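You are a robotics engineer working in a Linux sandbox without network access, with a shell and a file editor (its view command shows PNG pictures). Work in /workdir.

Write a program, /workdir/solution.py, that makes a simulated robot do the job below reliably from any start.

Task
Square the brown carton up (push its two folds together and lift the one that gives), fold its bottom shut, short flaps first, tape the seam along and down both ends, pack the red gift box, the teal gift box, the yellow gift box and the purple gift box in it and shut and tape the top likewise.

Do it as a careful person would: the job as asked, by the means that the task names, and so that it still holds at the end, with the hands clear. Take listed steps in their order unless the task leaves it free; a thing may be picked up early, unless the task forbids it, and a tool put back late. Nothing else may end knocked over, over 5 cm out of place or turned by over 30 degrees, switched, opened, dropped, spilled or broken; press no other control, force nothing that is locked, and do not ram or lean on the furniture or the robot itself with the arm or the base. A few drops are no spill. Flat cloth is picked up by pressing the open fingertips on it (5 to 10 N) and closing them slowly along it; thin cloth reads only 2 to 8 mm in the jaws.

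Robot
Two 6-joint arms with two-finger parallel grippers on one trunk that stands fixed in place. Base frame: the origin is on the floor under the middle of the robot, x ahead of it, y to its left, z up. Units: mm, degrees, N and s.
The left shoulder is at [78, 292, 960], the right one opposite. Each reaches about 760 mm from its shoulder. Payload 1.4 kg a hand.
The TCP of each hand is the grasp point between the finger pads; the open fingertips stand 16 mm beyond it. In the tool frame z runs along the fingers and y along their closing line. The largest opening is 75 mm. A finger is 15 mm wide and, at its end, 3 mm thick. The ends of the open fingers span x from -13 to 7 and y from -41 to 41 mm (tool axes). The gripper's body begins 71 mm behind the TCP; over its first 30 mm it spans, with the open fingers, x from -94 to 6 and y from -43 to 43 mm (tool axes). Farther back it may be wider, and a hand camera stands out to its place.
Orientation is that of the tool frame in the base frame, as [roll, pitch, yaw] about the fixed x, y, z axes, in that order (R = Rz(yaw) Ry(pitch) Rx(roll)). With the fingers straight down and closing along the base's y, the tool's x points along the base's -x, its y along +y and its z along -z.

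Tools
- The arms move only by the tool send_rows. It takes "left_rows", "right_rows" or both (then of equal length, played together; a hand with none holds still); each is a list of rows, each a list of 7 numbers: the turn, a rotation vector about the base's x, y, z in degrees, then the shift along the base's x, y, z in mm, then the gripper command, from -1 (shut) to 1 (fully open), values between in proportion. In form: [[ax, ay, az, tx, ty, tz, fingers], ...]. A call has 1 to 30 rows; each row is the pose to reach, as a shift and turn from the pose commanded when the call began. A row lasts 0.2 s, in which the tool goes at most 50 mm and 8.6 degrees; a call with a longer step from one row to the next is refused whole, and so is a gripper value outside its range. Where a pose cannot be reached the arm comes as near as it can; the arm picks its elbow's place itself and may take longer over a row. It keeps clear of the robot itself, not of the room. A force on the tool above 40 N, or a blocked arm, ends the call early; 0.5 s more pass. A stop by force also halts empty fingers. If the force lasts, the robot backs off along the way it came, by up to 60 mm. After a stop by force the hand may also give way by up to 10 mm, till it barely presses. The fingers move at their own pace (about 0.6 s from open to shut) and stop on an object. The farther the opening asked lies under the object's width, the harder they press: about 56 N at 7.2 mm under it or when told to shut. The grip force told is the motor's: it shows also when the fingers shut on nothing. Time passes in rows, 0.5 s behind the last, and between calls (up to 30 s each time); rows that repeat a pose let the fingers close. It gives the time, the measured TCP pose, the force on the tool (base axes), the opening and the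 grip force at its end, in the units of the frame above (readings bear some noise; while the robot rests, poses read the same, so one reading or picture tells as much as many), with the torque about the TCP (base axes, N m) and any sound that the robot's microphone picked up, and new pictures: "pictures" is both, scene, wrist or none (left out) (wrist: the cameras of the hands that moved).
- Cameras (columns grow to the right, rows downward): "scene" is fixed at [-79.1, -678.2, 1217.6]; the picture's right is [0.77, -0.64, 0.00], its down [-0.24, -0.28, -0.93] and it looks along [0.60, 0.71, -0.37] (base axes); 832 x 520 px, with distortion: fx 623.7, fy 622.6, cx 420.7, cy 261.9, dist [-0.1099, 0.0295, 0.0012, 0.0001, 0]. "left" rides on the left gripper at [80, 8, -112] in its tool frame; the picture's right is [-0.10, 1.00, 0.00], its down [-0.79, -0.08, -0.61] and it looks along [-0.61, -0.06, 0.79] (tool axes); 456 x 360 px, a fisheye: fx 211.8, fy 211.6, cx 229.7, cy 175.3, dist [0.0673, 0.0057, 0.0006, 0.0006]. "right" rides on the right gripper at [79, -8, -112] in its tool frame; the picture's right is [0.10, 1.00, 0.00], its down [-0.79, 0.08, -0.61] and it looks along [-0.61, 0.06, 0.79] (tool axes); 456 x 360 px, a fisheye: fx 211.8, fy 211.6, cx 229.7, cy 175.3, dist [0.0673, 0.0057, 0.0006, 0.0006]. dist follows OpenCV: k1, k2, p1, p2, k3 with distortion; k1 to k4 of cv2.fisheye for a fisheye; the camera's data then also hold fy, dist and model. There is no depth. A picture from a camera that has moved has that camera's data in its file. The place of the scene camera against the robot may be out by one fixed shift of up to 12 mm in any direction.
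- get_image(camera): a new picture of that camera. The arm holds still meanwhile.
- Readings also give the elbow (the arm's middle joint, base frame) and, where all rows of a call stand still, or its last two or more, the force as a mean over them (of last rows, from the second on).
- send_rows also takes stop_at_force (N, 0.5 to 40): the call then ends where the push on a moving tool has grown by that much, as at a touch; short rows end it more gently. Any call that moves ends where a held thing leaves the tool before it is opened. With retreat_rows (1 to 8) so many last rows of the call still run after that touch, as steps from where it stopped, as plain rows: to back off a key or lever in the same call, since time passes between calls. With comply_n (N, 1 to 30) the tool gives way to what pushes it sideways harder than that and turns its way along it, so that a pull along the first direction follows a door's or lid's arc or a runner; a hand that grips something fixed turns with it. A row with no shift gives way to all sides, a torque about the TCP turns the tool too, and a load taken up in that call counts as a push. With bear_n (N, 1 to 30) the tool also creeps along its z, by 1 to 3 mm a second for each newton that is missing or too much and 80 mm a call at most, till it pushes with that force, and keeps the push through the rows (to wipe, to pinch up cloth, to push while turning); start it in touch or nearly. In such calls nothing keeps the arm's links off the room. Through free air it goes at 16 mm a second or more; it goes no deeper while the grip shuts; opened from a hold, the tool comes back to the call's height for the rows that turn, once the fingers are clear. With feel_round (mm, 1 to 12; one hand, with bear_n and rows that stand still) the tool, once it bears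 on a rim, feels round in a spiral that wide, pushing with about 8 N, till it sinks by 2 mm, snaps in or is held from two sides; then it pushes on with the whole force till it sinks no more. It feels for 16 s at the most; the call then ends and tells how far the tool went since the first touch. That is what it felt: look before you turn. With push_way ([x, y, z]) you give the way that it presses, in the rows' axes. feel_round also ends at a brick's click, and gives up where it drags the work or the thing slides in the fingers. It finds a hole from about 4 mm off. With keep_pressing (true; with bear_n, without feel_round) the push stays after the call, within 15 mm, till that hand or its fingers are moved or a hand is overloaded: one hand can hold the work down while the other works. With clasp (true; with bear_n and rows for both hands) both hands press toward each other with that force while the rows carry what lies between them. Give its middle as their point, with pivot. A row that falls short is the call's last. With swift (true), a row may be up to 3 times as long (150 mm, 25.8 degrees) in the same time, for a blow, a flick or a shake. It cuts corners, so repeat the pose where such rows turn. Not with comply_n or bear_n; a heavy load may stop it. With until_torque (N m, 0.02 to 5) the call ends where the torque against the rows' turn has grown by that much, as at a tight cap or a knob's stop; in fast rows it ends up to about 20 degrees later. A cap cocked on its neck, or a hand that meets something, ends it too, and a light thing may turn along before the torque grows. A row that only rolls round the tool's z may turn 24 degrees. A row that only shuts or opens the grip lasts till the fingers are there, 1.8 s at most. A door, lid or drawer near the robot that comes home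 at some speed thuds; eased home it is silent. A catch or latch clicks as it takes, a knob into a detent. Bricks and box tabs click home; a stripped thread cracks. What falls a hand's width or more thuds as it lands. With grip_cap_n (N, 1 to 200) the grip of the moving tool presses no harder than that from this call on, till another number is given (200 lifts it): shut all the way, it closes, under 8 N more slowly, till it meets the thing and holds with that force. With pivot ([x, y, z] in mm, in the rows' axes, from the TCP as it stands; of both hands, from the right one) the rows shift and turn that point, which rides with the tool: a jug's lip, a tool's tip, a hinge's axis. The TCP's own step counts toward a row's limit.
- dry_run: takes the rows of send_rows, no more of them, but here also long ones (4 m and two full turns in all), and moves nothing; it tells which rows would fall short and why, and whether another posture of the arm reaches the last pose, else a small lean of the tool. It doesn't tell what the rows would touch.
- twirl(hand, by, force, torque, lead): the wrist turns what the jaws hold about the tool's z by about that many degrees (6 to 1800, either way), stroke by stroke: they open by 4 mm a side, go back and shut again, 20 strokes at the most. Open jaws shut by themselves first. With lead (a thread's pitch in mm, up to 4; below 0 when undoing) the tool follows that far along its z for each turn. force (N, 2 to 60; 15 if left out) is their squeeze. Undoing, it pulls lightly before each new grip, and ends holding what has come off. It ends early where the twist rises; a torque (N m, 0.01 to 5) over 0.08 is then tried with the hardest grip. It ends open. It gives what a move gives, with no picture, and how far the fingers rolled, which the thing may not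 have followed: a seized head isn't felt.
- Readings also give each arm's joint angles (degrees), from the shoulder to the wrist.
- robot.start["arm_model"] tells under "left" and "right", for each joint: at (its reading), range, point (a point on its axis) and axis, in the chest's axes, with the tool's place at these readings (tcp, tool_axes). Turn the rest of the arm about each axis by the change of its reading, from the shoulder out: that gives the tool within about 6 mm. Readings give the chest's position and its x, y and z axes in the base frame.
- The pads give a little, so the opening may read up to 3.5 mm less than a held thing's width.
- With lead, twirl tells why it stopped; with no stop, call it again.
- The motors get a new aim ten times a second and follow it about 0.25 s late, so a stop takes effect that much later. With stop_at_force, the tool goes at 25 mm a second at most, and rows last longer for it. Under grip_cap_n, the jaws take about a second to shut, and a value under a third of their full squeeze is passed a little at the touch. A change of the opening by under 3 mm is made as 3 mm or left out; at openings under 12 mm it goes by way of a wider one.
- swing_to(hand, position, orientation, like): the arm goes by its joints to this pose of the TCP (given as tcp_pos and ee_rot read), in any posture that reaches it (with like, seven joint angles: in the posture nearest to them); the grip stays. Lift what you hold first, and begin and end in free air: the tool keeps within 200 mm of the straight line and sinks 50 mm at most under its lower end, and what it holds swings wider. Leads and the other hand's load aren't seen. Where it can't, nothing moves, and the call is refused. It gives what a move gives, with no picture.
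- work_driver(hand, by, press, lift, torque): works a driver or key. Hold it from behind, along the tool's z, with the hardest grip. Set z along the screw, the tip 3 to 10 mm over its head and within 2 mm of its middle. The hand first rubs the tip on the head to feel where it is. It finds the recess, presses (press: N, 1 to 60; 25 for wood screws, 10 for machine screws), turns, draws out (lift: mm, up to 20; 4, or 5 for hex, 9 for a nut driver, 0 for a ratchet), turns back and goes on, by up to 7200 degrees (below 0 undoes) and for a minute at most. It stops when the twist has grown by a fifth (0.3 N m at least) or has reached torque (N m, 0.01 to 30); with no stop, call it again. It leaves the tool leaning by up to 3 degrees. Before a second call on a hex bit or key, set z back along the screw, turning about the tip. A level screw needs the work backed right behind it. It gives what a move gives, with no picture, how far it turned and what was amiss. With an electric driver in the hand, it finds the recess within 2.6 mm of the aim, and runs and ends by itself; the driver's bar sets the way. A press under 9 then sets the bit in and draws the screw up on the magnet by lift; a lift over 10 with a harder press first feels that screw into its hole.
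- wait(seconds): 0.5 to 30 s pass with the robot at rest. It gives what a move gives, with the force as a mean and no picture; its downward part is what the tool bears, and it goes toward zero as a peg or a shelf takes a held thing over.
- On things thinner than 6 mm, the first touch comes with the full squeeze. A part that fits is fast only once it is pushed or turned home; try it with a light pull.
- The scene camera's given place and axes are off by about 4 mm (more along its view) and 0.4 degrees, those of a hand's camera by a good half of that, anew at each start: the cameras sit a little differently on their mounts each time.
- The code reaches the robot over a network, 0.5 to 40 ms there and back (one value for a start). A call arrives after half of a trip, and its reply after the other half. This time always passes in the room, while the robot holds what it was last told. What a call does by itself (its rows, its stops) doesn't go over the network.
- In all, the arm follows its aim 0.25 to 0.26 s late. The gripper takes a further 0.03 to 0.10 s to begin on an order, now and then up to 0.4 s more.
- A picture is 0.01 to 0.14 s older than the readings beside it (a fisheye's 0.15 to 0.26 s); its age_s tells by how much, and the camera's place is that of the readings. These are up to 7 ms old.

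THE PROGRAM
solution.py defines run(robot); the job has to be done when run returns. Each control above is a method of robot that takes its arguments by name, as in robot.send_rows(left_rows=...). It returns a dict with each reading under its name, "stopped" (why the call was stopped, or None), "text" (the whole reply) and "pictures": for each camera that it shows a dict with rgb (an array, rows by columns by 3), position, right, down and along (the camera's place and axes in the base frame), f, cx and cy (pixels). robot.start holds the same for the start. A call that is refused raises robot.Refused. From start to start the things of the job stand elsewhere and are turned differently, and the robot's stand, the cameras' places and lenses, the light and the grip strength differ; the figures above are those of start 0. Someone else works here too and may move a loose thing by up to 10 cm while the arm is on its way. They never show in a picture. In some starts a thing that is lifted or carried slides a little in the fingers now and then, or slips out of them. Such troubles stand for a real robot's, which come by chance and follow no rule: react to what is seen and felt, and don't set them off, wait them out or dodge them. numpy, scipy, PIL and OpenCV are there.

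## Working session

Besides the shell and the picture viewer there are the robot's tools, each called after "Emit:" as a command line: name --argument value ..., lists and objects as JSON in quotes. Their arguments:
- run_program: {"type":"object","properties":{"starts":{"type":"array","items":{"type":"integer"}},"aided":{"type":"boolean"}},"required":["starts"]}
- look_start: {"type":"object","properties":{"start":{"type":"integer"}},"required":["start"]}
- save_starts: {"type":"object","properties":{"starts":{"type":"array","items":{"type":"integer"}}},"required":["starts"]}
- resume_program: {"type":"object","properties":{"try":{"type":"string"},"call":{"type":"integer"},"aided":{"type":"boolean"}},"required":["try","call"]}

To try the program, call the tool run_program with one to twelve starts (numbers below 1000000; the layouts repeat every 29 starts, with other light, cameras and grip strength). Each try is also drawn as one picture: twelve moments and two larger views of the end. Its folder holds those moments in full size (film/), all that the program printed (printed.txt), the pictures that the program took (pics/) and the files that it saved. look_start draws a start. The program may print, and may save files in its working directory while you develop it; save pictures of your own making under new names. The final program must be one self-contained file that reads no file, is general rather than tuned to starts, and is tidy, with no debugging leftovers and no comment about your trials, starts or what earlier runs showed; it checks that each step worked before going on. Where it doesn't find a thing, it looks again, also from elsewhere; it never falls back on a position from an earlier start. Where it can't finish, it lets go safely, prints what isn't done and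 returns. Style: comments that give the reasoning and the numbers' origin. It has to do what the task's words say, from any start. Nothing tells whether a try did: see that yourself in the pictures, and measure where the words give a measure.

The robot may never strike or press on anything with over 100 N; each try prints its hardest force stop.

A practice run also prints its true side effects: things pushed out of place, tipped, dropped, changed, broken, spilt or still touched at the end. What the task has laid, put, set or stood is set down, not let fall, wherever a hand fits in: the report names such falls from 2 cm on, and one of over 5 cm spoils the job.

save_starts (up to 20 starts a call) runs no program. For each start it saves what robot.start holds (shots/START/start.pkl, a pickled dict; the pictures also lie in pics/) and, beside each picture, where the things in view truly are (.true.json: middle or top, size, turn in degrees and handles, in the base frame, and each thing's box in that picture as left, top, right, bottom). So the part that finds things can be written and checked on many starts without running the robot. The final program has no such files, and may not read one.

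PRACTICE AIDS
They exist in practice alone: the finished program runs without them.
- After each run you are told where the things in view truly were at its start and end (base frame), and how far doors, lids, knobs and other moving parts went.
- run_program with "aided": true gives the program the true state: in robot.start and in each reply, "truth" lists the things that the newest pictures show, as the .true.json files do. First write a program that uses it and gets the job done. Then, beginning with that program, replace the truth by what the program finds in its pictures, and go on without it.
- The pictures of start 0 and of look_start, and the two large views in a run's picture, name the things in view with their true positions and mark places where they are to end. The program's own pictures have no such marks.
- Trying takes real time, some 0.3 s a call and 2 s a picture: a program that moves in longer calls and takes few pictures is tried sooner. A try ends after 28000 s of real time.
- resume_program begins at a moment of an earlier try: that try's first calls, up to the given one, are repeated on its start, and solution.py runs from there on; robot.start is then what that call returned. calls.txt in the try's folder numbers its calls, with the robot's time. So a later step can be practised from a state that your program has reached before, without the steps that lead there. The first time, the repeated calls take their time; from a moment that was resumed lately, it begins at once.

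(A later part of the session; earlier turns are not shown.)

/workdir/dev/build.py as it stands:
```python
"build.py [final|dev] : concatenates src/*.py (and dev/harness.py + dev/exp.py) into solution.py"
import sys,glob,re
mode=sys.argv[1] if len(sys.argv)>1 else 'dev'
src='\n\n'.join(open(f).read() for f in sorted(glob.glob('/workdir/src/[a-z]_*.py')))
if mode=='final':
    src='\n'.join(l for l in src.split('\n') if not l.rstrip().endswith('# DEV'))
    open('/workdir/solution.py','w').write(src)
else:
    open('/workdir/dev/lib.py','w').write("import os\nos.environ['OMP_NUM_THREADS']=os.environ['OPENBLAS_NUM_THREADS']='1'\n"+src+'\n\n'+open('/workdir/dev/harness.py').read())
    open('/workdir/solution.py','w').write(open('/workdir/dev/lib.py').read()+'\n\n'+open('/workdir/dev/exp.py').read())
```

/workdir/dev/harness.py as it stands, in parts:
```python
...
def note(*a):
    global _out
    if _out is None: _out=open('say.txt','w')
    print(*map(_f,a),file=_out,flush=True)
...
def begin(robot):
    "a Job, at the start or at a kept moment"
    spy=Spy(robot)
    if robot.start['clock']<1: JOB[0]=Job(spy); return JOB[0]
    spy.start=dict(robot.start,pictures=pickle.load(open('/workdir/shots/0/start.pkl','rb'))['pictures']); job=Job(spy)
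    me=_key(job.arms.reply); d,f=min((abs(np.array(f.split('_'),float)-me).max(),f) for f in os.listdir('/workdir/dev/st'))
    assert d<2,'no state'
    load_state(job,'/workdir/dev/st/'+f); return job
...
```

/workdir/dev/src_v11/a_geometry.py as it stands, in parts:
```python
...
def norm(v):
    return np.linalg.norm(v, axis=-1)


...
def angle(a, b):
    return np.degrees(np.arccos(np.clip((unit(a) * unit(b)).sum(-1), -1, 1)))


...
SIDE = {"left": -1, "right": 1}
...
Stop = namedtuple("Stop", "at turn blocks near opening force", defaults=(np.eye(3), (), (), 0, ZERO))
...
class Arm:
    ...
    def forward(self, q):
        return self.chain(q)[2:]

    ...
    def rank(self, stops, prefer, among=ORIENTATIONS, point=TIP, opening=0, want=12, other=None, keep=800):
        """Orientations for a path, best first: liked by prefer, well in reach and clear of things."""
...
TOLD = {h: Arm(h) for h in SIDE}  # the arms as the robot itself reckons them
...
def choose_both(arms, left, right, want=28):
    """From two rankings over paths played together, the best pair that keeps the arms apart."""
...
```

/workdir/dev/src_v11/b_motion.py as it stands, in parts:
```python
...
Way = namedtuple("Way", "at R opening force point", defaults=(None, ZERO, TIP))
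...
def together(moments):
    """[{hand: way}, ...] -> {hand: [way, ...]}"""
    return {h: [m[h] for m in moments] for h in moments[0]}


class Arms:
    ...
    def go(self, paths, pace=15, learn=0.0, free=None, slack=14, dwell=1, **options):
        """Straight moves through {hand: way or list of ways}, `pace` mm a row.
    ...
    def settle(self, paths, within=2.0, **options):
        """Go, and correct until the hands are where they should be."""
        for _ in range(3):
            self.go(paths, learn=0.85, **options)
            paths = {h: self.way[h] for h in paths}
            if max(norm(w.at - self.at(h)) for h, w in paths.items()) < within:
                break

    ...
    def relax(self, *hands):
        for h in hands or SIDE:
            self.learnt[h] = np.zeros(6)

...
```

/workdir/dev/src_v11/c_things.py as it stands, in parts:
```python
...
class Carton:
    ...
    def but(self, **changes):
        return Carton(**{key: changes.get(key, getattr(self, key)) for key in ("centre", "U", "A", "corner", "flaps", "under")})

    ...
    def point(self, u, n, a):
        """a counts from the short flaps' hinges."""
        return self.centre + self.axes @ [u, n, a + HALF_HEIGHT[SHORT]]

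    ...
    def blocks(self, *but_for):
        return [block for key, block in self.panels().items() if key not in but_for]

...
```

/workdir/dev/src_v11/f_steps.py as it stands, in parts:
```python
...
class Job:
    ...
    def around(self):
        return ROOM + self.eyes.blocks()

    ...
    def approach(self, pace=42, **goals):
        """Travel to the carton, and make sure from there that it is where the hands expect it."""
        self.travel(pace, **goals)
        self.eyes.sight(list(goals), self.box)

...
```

Emit:
resume_program --try "107_start331" --call 328 --aided true

```text
start 331: the program ran to its end; ended at 779 s after 3 calls; force stops 0; side effects: none; picture: runs/108_start331/film.png
truly, at the start (base frame, mm): brown carton middle [403.0, -191.0, 742.0], turned -79.0 degrees; red gift box middle [380.0, 2.0, 786.0], turned 3.0 degrees; brown carton inside top [359.0, -200.0, 818.0], turned -79.0 degrees; teal gift box middle [480.0, 2.0, 786.0], turned -4.0 degrees; yellow gift box middle [380.0, 102.0, 786.0], turned -2.0 degrees; purple gift box middle [480.0, 102.0, 786.0], turned 5.0 degrees; brown carton left bottom flap middle [313.0, -173.0, 748.0], turned to 0.0 degrees (shut 90.0, open 0.0); brown carton front bottom flap middle [316.0, -208.0, 742.0], turned to 0.0 degrees (shut 90.0, open 0.0); brown carton left wall middle [396.0, -157.0, 748.0], turned to 2.0 degrees (shut 90.0, open 0.0); brown carton back bottom flap middle [345.0, -355.0, 751.0], turned to 0.0 degrees (shut 90.0, open 0.0); brown carton back wall middle [432.0, -338.0, 751.0], turned to 178.0 degrees (shut 90.0, open 0.0); brown carton left top flap middle [480.0, -140.0, 748.0], turned to 0.0 degrees (shut 90.0, open 0.0); brown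 carton front top flap middle [490.0, -174.0, 742.0], turned to 0.0 degrees (shut 90.0, open 0.0); brown carton right bottom flap middle [355.0, -389.0, 744.0], turned to -0.0 degrees (shut 90.0, open 0.0); brown carton right wall middle [439.0, -373.0, 744.0], turned to 2.0 degrees (shut 90.0, open 0.0); gift board middle [430.0, 52.0, 744.0], turned 0.0 degrees
truly, at the end (base frame, mm): brown carton middle [360.0, -242.0, 922.0], turned -61.0 degrees; red gift box middle [379.0, 4.0, 786.0], turned 0.0 degrees; brown carton inside top [438.0, -199.0, 928.0], turned -61.0 degrees; teal gift box middle [480.0, 3.0, 786.0], turned -3.0 degrees; yellow gift box middle [380.0, 102.0, 786.0], turned -2.0 degrees; purple gift box middle [480.0, 102.0, 786.0], turned 5.0 degrees; brown carton left wall middle [367.0, -113.0, 888.0], turned to 88.8 degrees (shut 90.0, open 0.0); brown carton right wall middle [475.0, -308.0, 888.0], turned to 88.8 degrees (shut 90.0, open 0.0); brown carton left bottom flap middle [402.0, -137.0, 928.0], turned to 93.8 degrees (shut 90.0, open 0.0); brown carton right bottom flap middle [476.0, -264.0, 929.0], turned to 90.0 degrees (shut 90.0, open 0.0); brown carton left top flap middle [333.0, -131.0, 812.0], turned to -1.0 degrees (shut 90.0, open 0.0); brown carton front bottom flap middle [410.0, -215.0, 950.0], turned to 90.3 degrees (shut 90.0, open 0.0); brown carton right top flap middle [442.0, -327.0, 812.0], turned to -0.2 degrees (shut 90.0, open 0.0); brown carton back bottom flap middle [472.0, -184.0, 915.0], turned to 90.3 degrees (shut 90.0, open 0.0); brown carton back wall middle [482.0, -179.0, 853.0], turned to 91.2 degrees (shut 90.0, open 0.0); brown carton front top flap middle [326.0, -262.0, 843.0], turned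 to 0.8 degrees (shut 90.0, open 0.0)
truly, parts that move: brown carton left bottom flap turns from 90 (shut) to 0 (open) degrees: 0 at the start, 0 to 155.2 on the way, 93.8 at the end; brown carton front bottom flap turns from 90 (shut) to 0 (open) degrees: 0 at the start, -1.1 to 90.3 on the way, 90.3 at the end; brown carton left wall turns from 90 (shut) to 0 (open) degrees: 2 at the start, 2 to 135 on the way, 88.8 at the end; brown carton back bottom flap turns from 90 (shut) to 0 (open) degrees: 0 at the start, -11.7 to 90.4 on the way, 90.3 at the end; brown carton back wall turns from 90 (shut) to 0 (open) degrees: 178 at the start, 45 to 178 on the way, 91.2 at the end; brown carton left top flap turns from 90 (shut) to 0 (open) degrees: 0 at the start, -1.1 to 0 on the way, -1 at the end; brown carton front top flap turns from 90 (shut) to 0 (open) degrees: 0 at the start, -0.1 to 3.6 on the way, 0.8 at the end; brown carton right bottom flap turns from 90 (shut) to 0 (open) degrees: -0 at the start, -4.5 to 149 on the way, 90 at the end
clock: 778.8
left_tcp_pos: [322.8, -117.7, 961.8]
left_ee_rot: [123.7, 16.4, 28.1]
left_ft_force: [-0.4, -0.5, -1.5]
left_torque: [0.05, 0.04, -0.04]
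left_opening: 0.0
left_grip_force: 38.4
left_joint angles: [58.8, 10.6, 0.0, 120.6, -8.3, 78.4, -77.9]
left_elbow: [95.2, 241.0, 1220.0]
right_tcp_pos: [465.5, -330.6, 942.9]
right_ee_rot: [155.0, -39.1, 98.2]
right_ft_force: [0.6, -0.9, -0.8]
right_torque: [-0.05, -0.04, 0.01]
right_opening: 0.0
right_grip_force: 43.8
right_joint angles: [-25.4, 29.6, 0.0, 93.4, 54.1, 44.8, 66.6]
right_elbow: [196.2, -365.0, 1190.0]
left joints allow a turn about the tool's z of: [30.0, -200.0]
right joints allow a turn about the tool's z of: [50.0, -190.0]
chest position: [0.1, -0.1, 959.8]
chest axes: [[1.0, 0.0, 0.0], [0.0, 1.0, 0.0], [0.0, 0.0, 1.0]]
stops so far: 1
stopped in row 16 (left hand): the arm was blocked; the commanded pose is now the measured one
```

```bash
cd /workdir; cp dev/final_v2.py solution.py; ls runs/108*/ runs/108*/pics | tail -22; cat dev/fake.py
```

```text
runs/108_start331/:
calls.txt
film
film.png
pics
printed.txt
reply.pkl
solution.py

runs/108_start331/pics:
373_scene.json
373_scene.png
374_left.json
374_left.png
375_right.json
375_right.png
"kinematic stand-in for the robot and the eyes: checks reach and clearances without the simulator"
import sys,os,pickle,time; sys.path.insert(0,'/workdir/dev')
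import lib; from lib import *
lib.FAKE=True; lib._out=sys.stdout
LAY=pickle.load(open('/workdir/dev/layouts.pkl','rb'))
START=pickle.load(open('/workdir/shots/0/start.pkl','rb'))
class F:
    class Refused(Exception): pass
    def __init__(s):
        s.start=START; s.r=dict(s.start); s.r['stopped']=None; s.t=0; s.job=None; s.low={}; s.calls=0
        s.p={h:(np.array(s.start[h+'_tcp_pos']),Rotation.from_euler('xyz',s.start[h+'_ee_rot'],degrees=True).as_matrix()) for h in SIDE}
    def mark(s,k,v): s.low[k]=min(s.low.get(k,99),round(float(v)))
    def send_rows(s,left_rows=None,right_rows=None,**k):
        r=dict(s.r); s.t+=.2*len(left_rows or right_rows)+.5; r['clock']=s.t; s.calls+=1
        assert not(left_rows and right_rows) or len(left_rows)==len(right_rows)
        for h,rows in (('left',left_rows),('right',right_rows)):
            if rows:
                last=s.p[h]
                for w in rows:
                    p,R=s.p[h][0]+w[3:6],turn(w[:3])@s.p[h][1]
                    if norm(p-last[0])>50 or norm(rotvec(R@last[1].T))>8.6: print('ROW LONG',h,norm(p-last[0]),norm(rotvec(R@last[1].T)))
                    last=p,R
                s.p[h]=(p,R); r[h+'_opening']=max((w[6]+1)*37.5,s.gripped(h))
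        a=s.job.arms
        for h in SIDE:   # pretend that the world pushes back exactly
            w=a.way[h]; q=TOLD[h].inverse(*s.p[h])[0]; q0,m=a.solve(h,w); lag=np.degrees(a.torque(h,q0,w.point,w.force)/STIFFNESS)
            tw=np.radians(lag)@a[h].jacobian(q0,ZERO); lag/=max(1,norm(tw[:3])*1000/MAX_LAG[0],np.degrees(norm(tw[3:]))/MAX_LAG[1]); p,R=TOLD[h].forward(q-lag)
            r[h+'_tcp_pos']=list(p); r[h+'_ee_rot']=list(Rotation.from_matrix(R).as_euler('xyz',degrees=True))
            if (left_rows,right_rows)[h=='right']: s.mark('m'+h[0],m); s.mark('c'+h[0],min((a.sent[h]-LOW).min(),(HIGH-a.sent[h]).min()))
        r['heard']='rip snap'; s.r=r; return r
    def gripped(s,h):
        f=sys._getframe()
        while f:
            if f.f_code.co_name in WIDTH: s.__dict__['w'+h]=WIDTH[f.f_code.co_name]; break
            f=f.f_back
        else:
            if not s.job.arms.held[h].width: s.__dict__['w'+h]=0
        return s.__dict__.get('w'+h,0)
    def wait(s,seconds): s.t+=seconds; s.r=dict(s.r,clock=s.t); return s.r
    def swing_to(s,**k): return s.r
WIDTH={'roll_in':3.5,'stand_up':3.5,'pull_square':3.5,'pick':52,'grip_gun':22}
def watch(a):
    job=lib.JOB[0]; r=a.robot
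    if not job or job.box is None: return
    B={h:a.body(h) for h in SIDE}; r.mark('gap',gap(B['left'],B['right']))
    for h,b in B.items():
        c=[clearance(b[FINGERS:],[k]) for k in job.around()]; r.mark('o'+h[0]+(str(np.argmin(c)) if min(c)<2 else ''),min(c))
        r.mark('b'+h[0],clearance(np.delete(b,np.s_[:FINGERS],0)[:23],job.box.blocks())) if job.box.upright else 0
class FakeEyes(Eyes):
    def __init__(s,robot,arms): s.robot,s.arms=robot,arms; s.places,s.boards,s.card,s.edge,s.missing={},{},[],None,set()
    def survey(s):
        L=LAY[s.layout]; s.arms.travel(PARK,ROOM+UNSEEN)
        s.places={n:Place(np.array([*g[:2],ON_BOARD]),g[2]) for n,g in L['gifts'].items()}
        s.boards={'gift':board_block('gift',*L['gb']),'tape':board_block('tape',*L['tb'])}; s.card=card_shape(*L['card']); s.edge=L['edge']
        s.places['gun']=Place(np.array([*L['gun'][:2],ON_BOARD]),L['gun'][2]); return Carton.lying(*L['flat'],FLAT)
    def look(s,g):
        b=g[0]; p=np.array(b.pose()); p[:3]+=s.rng.normal(0,1,3)*s.noise; return b.posed(*p)
    def sight(s,*a,**k): pass
    def close_look(s,h,name,box): return s.places[name]
    def gun_in_hand(s,grip): return grip
    def band_offset(s,*a): return 0
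    def in_carton(s,*a): return 1,1
    def seam_is_bare(s,*a): return 0
    def take(s,*a): pass
    def peek(s,*a): pass
def make(layout,seed=0,noise=(4,4,2),verbose=False):
    lib.Eyes=FakeEyes; r=F(); lib.JOB[0]=None; lib.Arms.log=watch
    job=Job(r); r.job=job; lib.JOB[0]=job; rng=np.random.default_rng(seed*100+layout); job.eyes.layout,job.eyes.rng,job.eyes.noise=layout,rng,np.array(noise)
    for h in SIDE:
        job.arms[h].offset.value[:]=np.clip(rng.normal(0,1,6),-1.5,1.5)*[.5,.5,.5,3.3,1.2,3.3]; job.arms.take_stock(h)
    if not verbose: lib._out=open('/dev/null','w')
    return job,r
```

```bash
cd /workdir; python3 - <<'EOF'
import cv2,numpy as np
d='/workdir/runs/108_start331/pics/'
a=cv2.imread(d+'373_scene.png'); b=cv2.resize(cv2.imread(d+'374_left.png'),(658,520))
cv2.imwrite('/workdir/dev/z.png',np.hstack([a,b]))
EOF
for d in runs/*_start*/; do s=${d##*start}; s=${s%/}; if [ $((s % 29)) = 12 ]; then echo $d $(ls $d | grep -c say.txt); fi; done | tail -12 | tr '\n' ';'; grep -l "blocked" runs/09*/printed.txt runs/10*/printed.txt runs/09*/say.txt runs/10*/say.txt 2>/dev/null
```

```text
runs/080_start70/ 1;runs/081_start99/ 1;runs/082_start128/ 1;runs/085_start128/ 1;runs/090_start157/ 1;runs/096_start157/ 1;runs/099_start215/ 1;runs/103_start302/ 1;runs/107_start331/ 0;runs/108_start331/ 0;runs/103_start301/printed.txt
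runs/103_start302/printed.txt
runs/107_start331/printed.txt
runs/108_start331/printed.txt
runs/103_start301/say.txt
runs/103_start302/say.txt
```

View /workdir/dev/z.png

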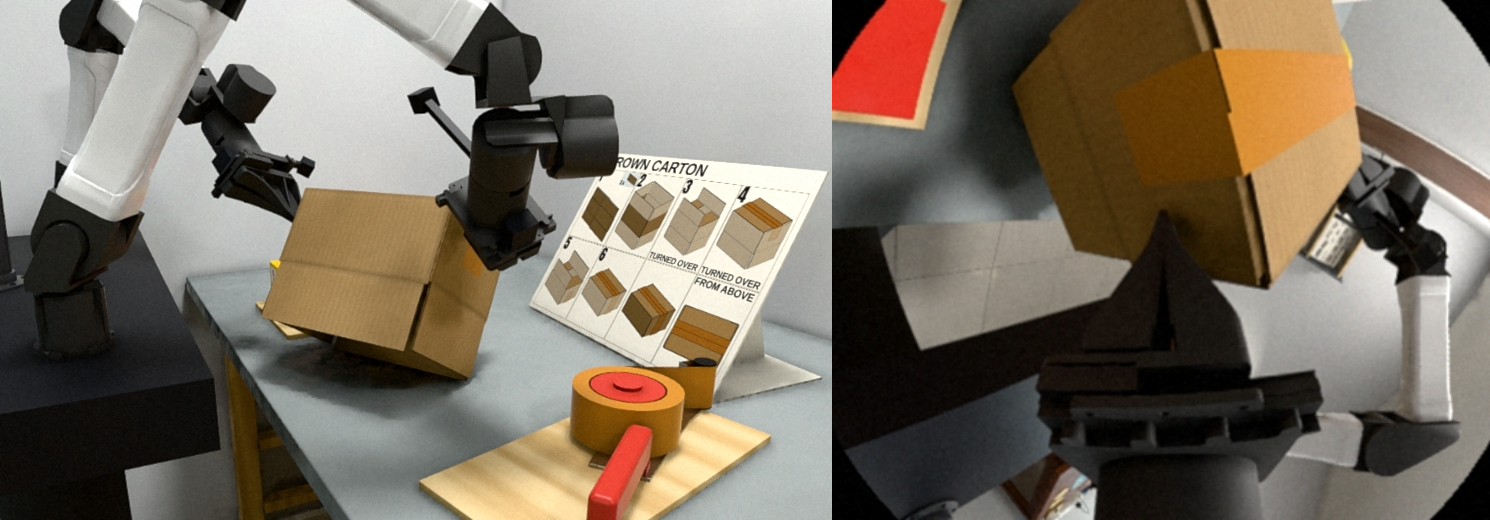

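```bash
cd /workdir; for s in 301 302; do grep -n "blocked" -B8 -A2 runs/103_start$s/say.txt | cut -c1-220 | head -30; echo; done; grep -n "== tip the carton over" -A24 runs/103_start302/say.txt | cut -c1-220 | head -40;  grep -n "== tip the carton over" -A24 runs/099_start215/say.txt | cut -c1-220 | head -40; grep -n "def lagtxt" -A8 dev/harness.py
```

```text
1211-slide 161.0 [1 0 -36 1] [ 6.8 10.1 11.7 12.1 11.8  8.5  4.7] Place(foot=array([ 531.8, -679.4,  740. ]), yaw=np.float64(60.102368073057185), tipped=np.float64(0.0))
1212-travel {'left': (406, 26), 'right': (1474, 20)}
1213-776 1376s l(-562,85,146) e(3,-2,0) F(0,0,0) o75 r(456,-317,-2) e(-2,1,4) F(1,1,-1) o56  
1214-close gun [-6.   8.5 11.1  0.   0. ] 64 35 55
1215-778 1378s r(478,-306,-27) e(1,-3,3) F(0,1,-1) o56  
1216-779 1378s r(478,-303,-30) e(0,0,0) F(0,1,0) o56  
1217-close gun [-0.3  0.3  0.   0.   0. ] 64 35 55
1218-781 1381s r(486,-289,-72) e(-12,-2,-6) F(2,3,-5) o56  
1219:782 1384s r(486,-291,-70) e(-12,-4,-4) F(-2,5,-20) o56 L166/25 stopped in row 12 (right hand): the arm was blocked (hand on something outside); the commanded pose is now the measured one 
1220:CUT stopped in row 12 (right hand): the arm was blocked (hand on something outside); the commanded pose is now the measured one None
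1221-783 1385s l(-563,86,162) e(0,0,0) F(0,0,0) o75 r(486,-290,-70) e(0,0,0) F(0,0,0) o56  
1222-784 1386s  
1223:TROUBLE a move was cut short: stopped in row 12 (right hand): the arm was blocked (hand on something outside); the commanded pose is now the measured one
1224-      p(-6,-31,-58)-2/0 t90
1225-788 1387s l(-563,86,162) e(0,0,0) F(0,0,0) o75 r(486,-291,-69) e(0,-2,-1) F(-1,0,-1) o56  

1398-853 1360s l(-155,-50,-14) e(-1,0,1) F(1,0,-1) o0 r(151,-48,-12) e(-3,2,3) F(1,1,0) o0  
1399-sight [-1.3  0.7  1.9] [ 0.2 -0.9  1.1] 82 132
1400-856 1361s l(-133,-50,-27) e(0,0,3) F(1,0,-1) o0 r(137,-53,-32) e(3,-3,-2) F(0,1,0) o0  
1401-857 1362s l(-133,-51,-30) e(0,-1,0) F(0,0,-1) o0 r(132,-50,-31) e(-2,0,-1) F(0,0,0) o0  
1402-858 1363s  
1403-859 1365s l(-120,-51,-32) e(-3,-1,-2) F(3,0,-2) o0 r(121,-50,-29) e(4,0,1) F(-2,-1,0) o0  
1404-860 1367s l(-120,-49,-33) e(-4,1,-3) F(7,0,-2) o0 r(121,-51,-29) e(4,-1,1) F(-5,-1,0) o0  
1405-      (534,-243,792)y-50 BBF=90 LTF=60 RTF=72 RW=89
1406:862 1370s l(-141,-49,-36) e(-1,6,-6) F(4,-1,2) o0 r(107,-64,-30) e(15,-1,0) F(-6,1,1) o0 stopped in row 6 (left hand): the arm was blocked; the commanded pose is now the measured one 
1407:CUT stopped in row 6 (left hand): the arm was blocked; the commanded pose is now the measured one None
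1408-863 1370s l(-151,-53,-24) e(0,0,0) F(0,0,0) o0 r(106,-78,-23) e(0,-1,0) F(0,0,0) o0  
1409-864 1371s  
1410:TROUBLE a move was cut short: stopped in row 6 (left hand): the arm was blocked; the commanded pose is now the measured one
1411-      (520,-236,792)y-53 BBF=90 LTF=60 RTF=72 RW=89
1412-868 1372s l(-151,-55,-24) e(0,-2,0) F(0,0,0) o0 r(107,-77,-23) e(-1,1,0) F(0,0,0) o0  
--
1426-travel {'right': (2172, 0), 'left': (1014, 32)}
1427-877 1396s l(-152,-48,-12) e(2,2,3) F(1,-1,-1) o0 r(157,-51,-12) e(4,-1,3) F(0,1,0) o0  
1428-sight [ 2.  -1.6 -2.1] [1.1 0.5 3. ] 73 84
1429-880 1398s l(-134,-49,-28) e(0,1,2) F(1,0,-1) o0 r(135,-51,-34) e(1,-1,-4) F(0,0,0) o0  
1430-881 1399s r(133,-50,-30) e(-1,0,0) F(0,-1,0) o0  
1431-882 1400s l(-117,-49,-29) e(0,1,1) F(2,0,-1) o0 r(120,-50,-29) e(3,0,1) F(-1,1,0) o0  
1432-883 1403s l(-117,-48,-29) e(0,2,1) F(7,0,-2) o0 r(119,-51,-29) e(2,-1,1) F(-5,0,0) o0  
1433-      (520,-236,792)y-54 BBF=90 LTF=60 RTF=72 RW=89 t90
1434:885 1405s l(-130,-47,-33) e(1,9,-3) F(3,-1,1) o0 r(112,-57,-30) e(11,0,0) F(-6,0,0) o0 stopped in row 6 (left hand): the arm was blocked (hand on something outside); the commanded pose is now the measured one 
1435:CUT stopped in row 6 (left hand): the arm was blocked (hand on something outside); the commanded pose is now the measured one None
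1436-886 1406s l(-140,-45,-21) e(0,1,0) F(0,0,0) o0 r(114,-70,-24) e(0,0,0) F(0,0,0) o0  
1437-887 1406s  
1438:TROUBLE a move was cut short: stopped in row 6 (left hand): the arm was blocked (hand on something outside); the commanded pose is now the measured one
1439-      (512,-230,792)y-55 BBF=90 LTF=60 RTF=72 RW=89 t90

676:== tip the carton over
677-spot [ 455. -205.  744.] 11.1
678-both [8.37 0 0 159.22] 10.6 6.3 0.0 0.0 [[-0.73 -0.65 -0.21] [0.58 -0.44 -0.68]] [[-0.37 0.48 0.8] [0.36 0.86 -0.35]]
679-travel {'right': (1342, 22), 'left': (899, 28)}
680-388 773s l(-153,-40,-15) e(1,0,3) F(1,0,-1) o0 r(151,-38,-17) e(-2,2,2) F(0,-1,0) o0  
681-sight [-0.8  1.5  1. ] [-1.5 -3.5  2. ] 87 165
682-391 775s l(-136,-42,-33) e(-2,-2,0) F(2,0,-1) o0 r(134,-40,-37) e(1,0,-3) F(0,0,0) o0  
683-392 776s l(-134,-41,-33) e(0,-1,0) F(2,0,-1) o0 r(133,-40,-35) e(-1,0,-1) F(0,0,0) o0  
684-393 777s l(-120,-38,-36) e(-4,2,-2) F(4,0,-2) o0 r(120,-40,-34) e(4,0,0) F(-3,-2,1) o0  
685-394 780s l(-120,-37,-38) e(-4,3,-4) F(6,0,-1) o0 r(120,-41,-31) e(4,-1,3) F(-6,0,0) o0  
686-      (447,-222,868)y-50 BBF=90 FBF=90 LBF=94 RBF=90 RW=89 t90
687-396 782s l(-152,-9,7) e(-6,-2,-8) F(5,-1,1) o0 r(84,-60,17) e(3,0,2) F(-5,0,0) o0  
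688-      (401,-218,884)y-62 BBF=90 FBF=90 LBF=94 RBF=90 RW=89 t163
689-398 785s l(-133,31,6) e(-2,4,-5) F(5,-2,1) o0 r(83,-76,13) e(3,-2,2) F(-5,2,0) o0  
690-      (424,-213,884)y-77 BBF=90 FBF=90 LBF=94 RBF=90 RW=89 t153
691-400 789s l(-91,111,-56) e(0,0,2) F(3,-2,0) o0 r(121,5,-57) e(2,-5,1) F(-5,3,0) o0  
692-      (490,-196,818)y-76 BBF=90 FBF=90 LBF=93 RBF=90 RW=89 t180
693-402 791s l(-116,122,-62) e(-1,-1,-3) F(1,0,0) o0 r(142,-1,-57) e(-1,1,1) F(0,0,0) o0  
694-travel {'left': (1450, 36), 'right': (1450, 14)}
695-403 798s l(-472,173,83) e(0,1,-1) F(0,-1,0) o75 r(-141,171,166) e(1,0,0) F(0,0,0) o75  
696-search brown [ 490.9 -196.   -76. ] 23.9
697-  locate brown [ 491.4 -195.7  -76.1   90.7   -1.     3.2   -0.2    1.2] 86 275
698-search brown [ 454.6 -220.5  -53.4] 8.9
699-  locate brown [ 457.  -213.1  -57.3   88.3   90.    90.    88.6   91.1] 26 88
700-search brown [ 490.9 -196.   -76. ] 23.9
17:def lagtxt(s,h):
18-    (p,R),(q,S)=TOLD[h].forward(s.sent[h]),TOLD[h].forward(s.reading(h)); a=norm(rotvec(R@S.T))
19-    return f' L{norm(p-q):.0f}/{a:.0f}' if a>11 or norm(p-q)>60 else ''
20-def _log(s):
21-    CALL[0]+=1; r=s.reply; b=JOB[0].box if JOB[0] else None; _truth(r)
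22-    if not hasattr(s,'_last'): s._last={}
23-    out=[]
24-    for h in SIDE:
25-        w=s.way[h]
```

```bash
cd /workdir; python3 - <<'EOF'
import glob,re
for f in sorted(glob.glob('runs/*/say.txt')):
    if int(f.split('/')[1][:3])<55: continue
    step=''
    for l in open(f):
        if l.startswith('== '): step=l[3:].strip()
        if re.match(r'\d+ \d+s',l) and 'blocked' in l: print(f.split('/')[1],step[:22],'|',re.sub(r'; the commanded.*','',l.strip()).replace('the arm was ','').replace('stopped in ','')[:190])
EOF
```

```text
067_start34  | 148 282s l(-16,-98,79) e(0,-70,55) F(8,16,-18) o0 r(35,91,76) e(19,63,53) F(-1,-22,-8) o0 row 7 (left hand): blocked (hand on something outside)
076_start65 top | 485 838s l(-2,-35,32) e(7,-7,10) F(-1,2,-9) o0 r(19,14,14) e(-6,-13,-7) F(0,0,-7) o0 row 4 (left hand): blocked (hand on something outside)
080_start68 long | 164 320s l(-6,-91,72) e(4,-14,10) F(-1,5,-7) o0 L92/16 r(11,90,73) e(1,12,9) F(0,-6,-6) o0 L64/15 row 6 (left hand): blocked (hand on something outside)
080_start68 top | 584 981s l(-17,-25,26) e(12,-1,23) F(0,0,-9) o0 L99/17 r(8,16,13) e(-5,-8,9) F(0,4,-11) o0 row 5 (left hand): blocked (hand on something outside)
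080_start71 top | 565 945s l(-12,-25,28) e(13,-1,24) F(-1,1,-10) o0 L115/20 r(12,33,14) e(3,8,10) F(1,-1,-11) o0 row 21 (left hand): blocked (hand on something outside)
082_start134 long | 181 350s l(-21,-44,48) e(5,-9,12) F(0,4,-8) o0 L89/16 r(8,47,48) e(-2,12,12) F(1,-5,-7) o0 L75/16 row 8 (left hand): blocked (hand on something outside)
082_start134 long | 268 489s l(-16,-37,26) e(10,-12,22) F(5,3,-11) o0 L100/17 r(11,36,20) e(1,12,16) F(0,-2,-9) o0 L72/15 row 22 (left hand): blocked (hand on something outside)
082_start134 top | 658 1119s l(-17,-44,43) e(6,-9,7) F(0,4,-8) o0 L88/15 r(22,44,46) e(-1,8,10) F(1,-3,-5) o0 row 7 (left hand): blocked
085_start127 long | 168 321s l(-15,-61,34) e(10,-36,30) F(1,6,-10) o0 L119/22 r(11,48,25) e(2,24,21) F(1,-2,-8) o0 L62/12 row 5 (left hand): blocked (hand on something outside)
085_start133 long | 183 349s l(-17,-61,28) e(7,-37,24) F(-1,6,-9) o0 L113/21 r(8,46,24) e(0,22,20) F(1,-1,-8) o0 L60/12 row 4 (left hand): blocked (hand on something outside)
085_start134 long | 181 355s l(-23,-50,54) e(5,-15,18) F(0,4,-8) o0 L101/17 r(30,49,46) e(1,14,10) F(0,-6,-6) o0 L83/17 row 6 (left hand): blocked (hand on something outside)
085_start134 long | 270 491s l(-19,-55,34) e(8,-30,30) F(8,5,-11) o0 L102/17 r(43,55,45) e(16,30,41) F(-2,-4,-7) o0 L90/18 row 5 (left hand): blocked (hand on something outside)
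085_start134 long | 318 562s l(-21,-55,33) e(9,-31,29) F(5,5,-11) o0 L105/18 r(41,53,43) e(11,29,39) F(-2,-4,-7) o0 L85/16 row 5 (left hand): blocked (hand on something outside)
103_start301 tape the top | 782 1384s r(486,-291,-70) e(-12,-4,-4) F(-2,5,-20) o56 L166/25 row 12 (right hand): blocked (hand on something outside)
103_start302 move it back to its pl | 862 1370s l(-141,-49,-36) e(-1,6,-6) F(4,-1,2) o0 r(107,-64,-30) e(15,-1,0) F(-6,1,1) o0 row 6 (left hand): blocked
103_start302 move it back to its pl | 885 1405s l(-130,-47,-33) e(1,9,-3) F(3,-1,1) o0 r(112,-57,-30) e(11,0,0) F(-6,0,0) o0 row 6 (left hand): blocked (hand on something outside)
103_start302 move it back to its pl | 947 1485s l(-135,-51,-34) e(1,8,-4) F(2,-1,2) o0 r(107,-58,-28) e(10,1,2) F(-6,0,0) o0 row 6 (left hand): blocked (hand on something outside)
```

```bash
cd /workdir; cat dev/all.py | head -40; python3 dev/build.py; cp dev/final_v2.py solution.py; grep -n "^48[1-6] " runs/076_start65/say.txt | cut -c1-200; grep -n "== move it back" -A16 runs/103_start302/say.txt | grep -v travel | cut -c1-170 | sed -n 1,6p; grep -c "== move it back" runs/09*/say.txt runs/10*/say.txt | grep -v ":0"
```

```text
"all.py layouts [v]: offline run of the whole plan"
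import sys; sys.path.insert(0,'/workdir/dev')
from fake import *
def one(i,seed=0,verbose=False):
    job,r=make(i,seed,verbose=verbose); out=[]; t0=time.process_time()
    for name,f in plan(job):
        r.low={}
        if verbose: print('==',name)
        try: f()
        except Trouble as t: out.append(f'**{name}: {t}'); break
        bad={k:v for k,v in r.low.items() if v<{'m':1,'c':-99,'o':0,'b':0,'g':10}[k[0]] and not(k[0]=='b' and name in('short','long','top','long2','toplong')) and not(name[:3] in('tap','pac','hom') and k[2:] in('0','3','4') and v>-14)}
        if verbose: print('   ',r.low,round(r.t))
        if bad: out.append(name+':'+','.join(f'{k}{v}' for k,v in bad.items()))
    return f'{i} [{r.t:.0f}s cpu{time.process_time()-t0:.0f}] '+' '.join(out)
if __name__=='__main__':
    a=sys.argv[1]; L=range(29) if a=='all' else eval('['+a+']'); seed=int(os.environ.get('SEED',0))
    if len(sys.argv)>2: print(one(L[0],seed,True))
    else:
        from multiprocessing import Pool; from functools import partial
        with Pool(int(os.environ.get('N',2))) as p:
            for s in p.imap(partial(one,seed=seed),L): print(s,flush=True)
715:481 834s l(-12,-50,47) e(-3,4,-5) F(2,2,-6) o0  
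717:483 836s l(-10,-35,30) e(-1,1,-6) F(0,3,-7) o0 r(18,13,20) e(-7,-23,-16) F(0,-1,-5) o0  
719:485 838s l(-2,-35,32) e(7,-7,10) F(-1,2,-9) o0 r(19,14,14) e(-6,-13,-7) F(0,0,-7) o0 stopped in row 4 (left hand): the arm was blocked (hand on something outside); the commanded pose is now the me
721:486 839s l(-13,-43,40) e(3,-3,3) F(-1,0,0) o0 r(25,9,28) e(-1,2,1) F(0,-1,0) o0  
1395:== move it back to its place
1396-both [27.94 0 0 154.61] 13.1 0.1 0.0 0.0 [[-0.67 -0.69 -0.28] [0.66 -0.37 -0.65]] [[-0.79 0.15 -0.59] [0.49 0.74 -0.46]]
1398-853 1360s l(-155,-50,-14) e(-1,0,1) F(1,0,-1) o0 r(151,-48,-12) e(-3,2,3) F(1,1,0) o0  
1399-sight [-1.3  0.7  1.9] [ 0.2 -0.9  1.1] 82 132
1400-856 1361s l(-133,-50,-27) e(0,0,3) F(1,0,-1) o0 r(137,-53,-32) e(3,-3,-2) F(0,1,0) o0  
1401-857 1362s l(-133,-51,-30) e(0,-1,0) F(0,0,-1) o0 r(132,-50,-31) e(-2,0,-1) F(0,0,0) o0  
runs/103_start302/say.txt:3
runs/103_start311/say.txt:1
```

```bash
cd /workdir; cp dev/exp.py dev/exp_drop.py; cat > dev/exp.py <<'EOF'
def run(robot):
    job=begin(robot); arms=job.arms; box=job.box
    def slide(self):
        axle0=box.point(0,20,-40)
        def ranking(h):
            s=SIDE[h]; stops=[Stop(axle0+box.U*(d+s*(113.5+out)),np.eye(3),self.around()+box.but(centre=box.centre+d*box.U).blocks()) for d,out in((0,30),(-40,3),(40,3))]
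            return arms[h].rank(stops,lambda G:(angle(G[...,2],-s*box.U)-45)**2/100,want=12)
        chosen,_=choose_both(arms,**{h:ranking(h) for h in SIDE})
        def ways(d,out=3,push=4.5,up=0):
            return {h:Way(axle0+box.U*(d+s*(113.5+out))+up*Z,chosen[h],0,-s*box.U*push) for h,s in SIDE.items()}
        self.approach(**ways(0,40,0,15)); arms.settle(ways(0,20,0))
        arms.go(ways(0,push=1),pace=5,learn=.5,free={h:box.U for h in SIDE}); arms.go(ways(0),pace=4,dwell=2)
        now=0; real=robot.send_rows
        def spy(**k):
            p0={h:np.array(arms.reply[h+'_tcp_pos']) for h in SIDE}; r=real(**k)
            aim={h:TOLD[h].forward(arms.sent[h])[0] for h in SIDE}
            note('   D',len(k['left_rows']),'rows',*[f"{h[0]} d0 {norm(aim[h]-p0[h]):.0f} d1 {norm(aim[h]-r[h+'_tcp_pos']):.0f} moved {norm(p0[h]-r[h+'_tcp_pos']):.0f}" for h in SIDE],str(r['stopped'])[:50]); return r
        class R_:
            Refused=robot.Refused
            def __getattr__(s,n): return spy if n=='send_rows' else getattr(robot,n)
        arms.robot=R_()
        for d,pace,dwell in ((-6,9,1),(6,9,1),(-12,9,1),(12,9,1),(-18,9,1),(18,9,1),(-25,9,1),(25,9,1),(-35,9,1),(70,9,1),(-50,9,1),(15,9,1),(-20,9,0),(20,9,0),(-20,2,1),(20,2,1),(-20,9,4),(20,9,4)):
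            note('slide',d,pace,dwell)
            try: arms.go(together([ways(now+d*f) for f in np.linspace(0,1,6)[1:]]),pace=pace,dwell=dwell)
            except Trouble as t:
                arms.go(ways(now+d),pace=6)
            now+=d
        arms.robot=robot; arms.relax(); arms.go(together([ways(now,push=0),ways(now,30,0)]),pace=8)
    try: slide(job)
    except Trouble as t: note('GIVE UP',t)
EOF
python3 dev/build.py
```

```text
(no output)
```

Emit:
resume_program --try "104_start316" --call 319 --aided true

```text
start 316: the program ran to its end; ended at 650 s after 26 calls; force stops 0; side effects: none; picture: runs/109_start316/film.png
truly, at the start (base frame, mm): brown carton middle [471.0, -68.0, 742.0], turned -69.0 degrees; red gift box middle [433.0, 142.0, 786.0], turned 12.0 degrees; brown carton inside top [430.0, -84.0, 818.0], turned -69.0 degrees; teal gift box middle [532.0, 158.0, 786.0], turned 5.0 degrees; yellow gift box middle [418.0, 241.0, 786.0], turned 7.0 degrees; purple gift box middle [516.0, 257.0, 786.0], turned 14.0 degrees; brown carton left bottom flap middle [379.0, -66.0, 748.0], turned to 0.0 degrees (shut 90.0, open 0.0); brown carton front bottom flap middle [388.0, -100.0, 742.0], turned to 0.1 degrees (shut 90.0, open 0.0); gift board middle [475.0, 200.0, 744.0], turned 9.0 degrees; brown carton left wall middle [458.0, -35.0, 748.0], turned to 2.0 degrees (shut 90.0, open 0.0); brown carton back bottom flap middle [443.0, -240.0, 751.0], turned to 0.0 degrees (shut 90.0, open 0.0); brown carton right bottom flap middle [460.0, -271.0, 744.0], turned to -0.0 degrees (shut 90.0, open 0.0); brown carton left top flap middle [537.0, -4.0, 748.0], turned to 0.0 degrees (shut 90.0, open 0.0); brown carton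 back wall middle [526.0, -207.0, 751.0], turned to 178.0 degrees (shut 90.0, open 0.0); brown carton front top flap middle [554.0, -35.0, 742.0], turned to 0.1 degrees (shut 90.0, open 0.0); brown carton right wall middle [539.0, -240.0, 744.0], turned to 2.0 degrees (shut 90.0, open 0.0)
truly, at the end (base frame, mm): brown carton middle [491.0, -145.0, 895.0], turned -76.0 degrees; red gift box middle [433.0, 142.0, 786.0], turned 12.0 degrees; teal gift box middle [532.0, 158.0, 786.0], turned 5.0 degrees; yellow gift box middle [418.0, 241.0, 786.0], turned 7.0 degrees; purple gift box middle [516.0, 257.0, 786.0], turned 14.0 degrees; brown carton left wall middle [463.0, -37.0, 818.0], turned to 89.1 degrees (shut 90.0, open 0.0); brown carton right wall middle [519.0, -254.0, 819.0], turned to 89.1 degrees (shut 90.0, open 0.0); brown carton right top flap middle [437.0, -275.0, 819.0], turned to -0.0 degrees (shut 90.0, open 0.0); brown carton left top flap middle [381.0, -58.0, 818.0], turned to 0.0 degrees (shut 90.0, open 0.0); brown carton left bottom flap middle [518.0, -63.0, 819.0], turned to 90.3 degrees (shut 90.0, open 0.0); brown carton right bottom flap middle [554.0, -206.0, 818.0], turned to 91.5 degrees (shut 90.0, open 0.0); brown carton front top flap middle [405.0, -167.0, 895.0], turned to 1.4 degrees (shut 90.0, open 0.0); brown carton back bottom flap middle [540.0, -134.0, 780.0], turned to 90.1 degrees (shut 90.0, open 0.0); brown carton back wall middle [491.0, -147.0, 742.0], turned to 90.9 degrees (shut 90.0, open 0.0); brown carton back top flap middle [405.0, -169.0, 742.0], turned to 0.2 degrees (shut 90.0, open 0.0); gift board middle [475.0, 200.0, 744.0], turned 9.0 degrees
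truly, parts that move: brown carton left bottom flap turns from 90 (shut) to 0 (open) degrees: 0 at the start, 0 to 90.6 on the way, 90.3 at the end; brown carton front bottom flap turns from 90 (shut) to 0 (open) degrees: 0.1 at the start, 0.1 to 0.1 on the way, 0.1 at the end; brown carton left wall turns from 90 (shut) to 0 (open) degrees: 2 at the start, 2 to 89.2 on the way, 89.1 at the end; brown carton back bottom flap turns from 90 (shut) to 0 (open) degrees: 0 at the start, 0 to 90.4 on the way, 90.1 at the end; brown carton right bottom flap turns from 90 (shut) to 0 (open) degrees: -0 at the start, -0 to 91.5 on the way, 91.5 at the end; brown carton left top flap turns from 90 (shut) to 0 (open) degrees: 0 at the start, 0 to 0 on the way, 0 at the end; brown carton back wall turns from 90 (shut) to 0 (open) degrees: 178 at the start, 90.8 to 178 on the way, 90.9 at the end; brown carton front top flap turns from 90 (shut) to 0 (open) degrees: 0.1 at the start, 0.1 to 1.4 on the way, 1.4 at the end
```

```bash
cd /workdir; cp dev/final_v2.py solution.py; grep "^slide\|   D\|GIVE" runs/109*/say.txt | cut -c1-160
```

```text
slide -6 9 1
   D 6 rows l d0 13 d1 15 moved 2 r d0 27 d1 25 moved 3 None
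slide 6 9 1
   D 6 rows l d0 20 d1 19 moved 1 r d0 19 d1 20 moved 1 None
slide -12 9 1
   D 6 rows l d0 10 d1 14 moved 6 r d0 31 d1 26 moved 6 None
slide 12 9 1
   D 6 rows l d0 24 d1 19 moved 7 r d0 15 d1 20 moved 8 None
slide -18 9 1
   D 6 rows l d0 10 d1 15 moved 14 r d0 38 d1 25 moved 15 None
slide 18 9 1
   D 6 rows l d0 31 d1 19 moved 13 r d0 11 d1 20 moved 14 None
slide -25 9 1
   D 6 rows l d0 14 d1 14 moved 20 r d0 44 d1 25 moved 21 None
slide 25 9 1
   D 6 rows l d0 38 d1 18 moved 21 r d0 9 d1 21 moved 22 None
slide -35 9 1
   D 6 rows l d0 23 d1 14 moved 31 r d0 55 d1 24 moved 32 None
slide 70 9 1
   D 11 rows l d0 83 d1 20 moved 65 r d0 47 d1 20 moved 66 None
slide -50 9 1
   D 11 rows l d0 36 d1 15 moved 46 r d0 69 d1 25 moved 45 None
slide 15 9 1
   D 6 rows l d0 28 d1 19 moved 11 r d0 12 d1 21 moved 11 None
slide -20 9 0
   D 5 rows l d0 11 d1 15 moved 16 r d0 40 d1 25 moved 17 None
slide 20 9 0
   D 5 rows l d0 34 d1 19 moved 16 r d0 9 d1 20 moved 16 None
slide -20 2 1
   D 16 rows l d0 11 d1 14 moved 15 r d0 39 d1 25 moved 15 None
slide 20 2 1
   D 16 rows l d0 33 d1 19 moved 15 r d0 9 d1 20 moved 15 None
slide -20 9 4
   D 9 rows l d0 11 d1 14 moved 14 r d0 39 d1 26 moved 15 None
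slide 20 9 4
   D 9 rows l d0 32 d1 18 moved 15 r d0 9 d1 21 moved 16 None
```

```bash
cd /workdir; sed -i 's/def ways(d,out=3,push=4.5,up=0)/def ways(d,out=3,push=9,up=0)/' dev/exp.py; python3 dev/build.py
```

```text
(no output)
```

Emit:
resume_program --try "104_start316" --call 319 --aided true

```text
start 316: the program ran to its end; ended at 652 s after 26 calls; force stops 0; side effects: none; picture: runs/110_start316/film.png
truly, at the start (base frame, mm): brown carton middle [471.0, -68.0, 742.0], turned -69.0 degrees; red gift box middle [433.0, 142.0, 786.0], turned 12.0 degrees; brown carton inside top [430.0, -84.0, 818.0], turned -69.0 degrees; teal gift box middle [532.0, 158.0, 786.0], turned 5.0 degrees; yellow gift box middle [418.0, 241.0, 786.0], turned 7.0 degrees; purple gift box middle [516.0, 257.0, 786.0], turned 14.0 degrees; brown carton left bottom flap middle [379.0, -66.0, 748.0], turned to 0.0 degrees (shut 90.0, open 0.0); brown carton front bottom flap middle [388.0, -100.0, 742.0], turned to 0.1 degrees (shut 90.0, open 0.0); gift board middle [475.0, 200.0, 744.0], turned 9.0 degrees; brown carton left wall middle [458.0, -35.0, 748.0], turned to 2.0 degrees (shut 90.0, open 0.0); brown carton back bottom flap middle [443.0, -240.0, 751.0], turned to 0.0 degrees (shut 90.0, open 0.0); brown carton right bottom flap middle [460.0, -271.0, 744.0], turned to -0.0 degrees (shut 90.0, open 0.0); brown carton left top flap middle [537.0, -4.0, 748.0], turned to 0.0 degrees (shut 90.0, open 0.0); brown carton back wall middle [526.0, -207.0, 751.0], turned to 178.0 degrees (shut 90.0, open 0.0); brown carton front top flap middle [554.0, -35.0, 742.0], turned to 0.1 degrees (shut 90.0, open 0.0); brown carton right wall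 middle [539.0, -240.0, 744.0], turned to 2.0 degrees (shut 90.0, open 0.0)
truly, at the end (base frame, mm): brown carton middle [490.0, -145.0, 895.0], turned -75.0 degrees; red gift box middle [433.0, 142.0, 786.0], turned 12.0 degrees; teal gift box middle [532.0, 158.0, 786.0], turned 5.0 degrees; yellow gift box middle [418.0, 241.0, 786.0], turned 7.0 degrees; purple gift box middle [516.0, 257.0, 786.0], turned 14.0 degrees; brown carton right wall middle [518.0, -255.0, 819.0], turned to 89.1 degrees (shut 90.0, open 0.0); brown carton left wall middle [462.0, -38.0, 818.0], turned to 89.1 degrees (shut 90.0, open 0.0); brown carton right top flap middle [436.0, -276.0, 819.0], turned to -0.0 degrees (shut 90.0, open 0.0); brown carton left top flap middle [380.0, -59.0, 818.0], turned to 0.0 degrees (shut 90.0, open 0.0); brown carton left bottom flap middle [517.0, -63.0, 819.0], turned to 90.3 degrees (shut 90.0, open 0.0); brown carton right bottom flap middle [553.0, -206.0, 818.0], turned to 91.5 degrees (shut 90.0, open 0.0); brown carton back bottom flap middle [540.0, -135.0, 780.0], turned to 90.0 degrees (shut 90.0, open 0.0); brown carton front top flap middle [404.0, -168.0, 895.0], turned to 1.4 degrees (shut 90.0, open 0.0); brown carton back wall middle [491.0, -147.0, 742.0], turned to 90.9 degrees (shut 90.0, open 0.0); brown carton back top flap middle [405.0, -170.0, 742.0], turned to 0.2 degrees (shut 90.0, open 0.0); gift board middle [475.0, 200.0, 744.0], turned 9.0 degrees
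truly, parts that move: brown carton left bottom flap turns from 90 (shut) to 0 (open) degrees: 0 at the start, 0 to 90.6 on the way, 90.3 at the end; brown carton front bottom flap turns from 90 (shut) to 0 (open) degrees: 0.1 at the start, 0.1 to 0.1 on the way, 0.1 at the end; brown carton left wall turns from 90 (shut) to 0 (open) degrees: 2 at the start, 2 to 89.2 on the way, 89.1 at the end; brown carton back bottom flap turns from 90 (shut) to 0 (open) degrees: 0 at the start, 0 to 90.4 on the way, 90 at the end; brown carton right bottom flap turns from 90 (shut) to 0 (open) degrees: -0 at the start, -0 to 91.5 on the way, 91.5 at the end; brown carton left top flap turns from 90 (shut) to 0 (open) degrees: 0 at the start, 0 to 0 on the way, 0 at the end; brown carton back wall turns from 90 (shut) to 0 (open) degrees: 178 at the start, 90.8 to 178 on the way, 90.9 at the end; brown carton front top flap turns from 90 (shut) to 0 (open) degrees: 0.1 at the start, 0.1 to 1.4 on the way, 1.4 at the end
```

```bash
cd /workdir; cp dev/final_v2.py solution.py; grep "^slide\|   D\|GIVE" runs/110*/say.txt | cut -c1-160
```

```text
slide -6 9 1
   D 6 rows l d0 34 d1 36 moved 2 r d0 49 d1 47 moved 2 None
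slide 6 9 1
   D 6 rows l d0 41 d1 40 moved 1 r d0 41 d1 42 moved 1 None
slide -12 9 1
   D 6 rows l d0 31 d1 34 moved 5 r d0 53 d1 49 moved 6 None
slide 12 9 1
   D 6 rows l d0 44 d1 39 moved 7 r d0 38 d1 43 moved 7 None
slide -18 9 1
   D 6 rows l d0 26 d1 35 moved 14 r d0 60 d1 47 moved 14 None
slide 18 9 1
   D 6 rows l d0 51 d1 40 moved 14 r d0 32 d1 43 moved 14 None
slide -25 9 1
   D 6 rows l d0 25 d1 35 moved 21 r d0 66 d1 47 moved 21 None
slide 25 9 1
   D 6 rows l d0 57 d1 39 moved 22 r d0 27 d1 44 moved 22 None
slide -35 9 1
   D 6 rows l d0 24 d1 34 moved 31 r d0 76 d1 47 moved 32 None
slide 70 9 1
   D 11 rows l d0 101 d1 42 moved 65 r d0 30 d1 41 moved 65 None
slide -50 9 1
   D 11 rows l d0 31 d1 36 moved 46 r d0 90 d1 47 moved 46 None
slide 15 9 1
   D 6 rows l d0 49 d1 39 moved 12 r d0 33 d1 43 moved 12 None
slide -20 9 0
   D 5 rows l d0 26 d1 36 moved 17 r d0 62 d1 47 moved 17 None
slide 20 9 0
   D 5 rows l d0 53 d1 40 moved 15 r d0 30 d1 42 moved 15 None
slide -20 2 1
   D 16 rows l d0 26 d1 35 moved 14 r d0 61 d1 47 moved 15 None
slide 20 2 1
   D 16 rows l d0 52 d1 40 moved 15 r d0 30 d1 43 moved 15 None
slide -20 9 4
   D 9 rows l d0 26 d1 34 moved 14 r d0 61 d1 48 moved 14 None
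slide 20 9 4
   D 9 rows l d0 51 d1 39 moved 15 r d0 30 d1 44 moved 15 None
```

```bash
cd /workdir; cat > solution.py <<'EOF'
import numpy as np
def run(robot):
    for h in ('left',):
        for k in range(6):
            for s in (-1,1):
                rows=[]
                for f in range(1,9):
                    r=[0.]*6+[-1.]; r[k]=s*f*(2 if k<3 else 8); rows.append(r)
                t=robot.dry_run(**{h+'_rows':rows})['text']
                print(h,k,s,t[:260].replace('\n',' | '))
EOF
```

```text
(no output)
```

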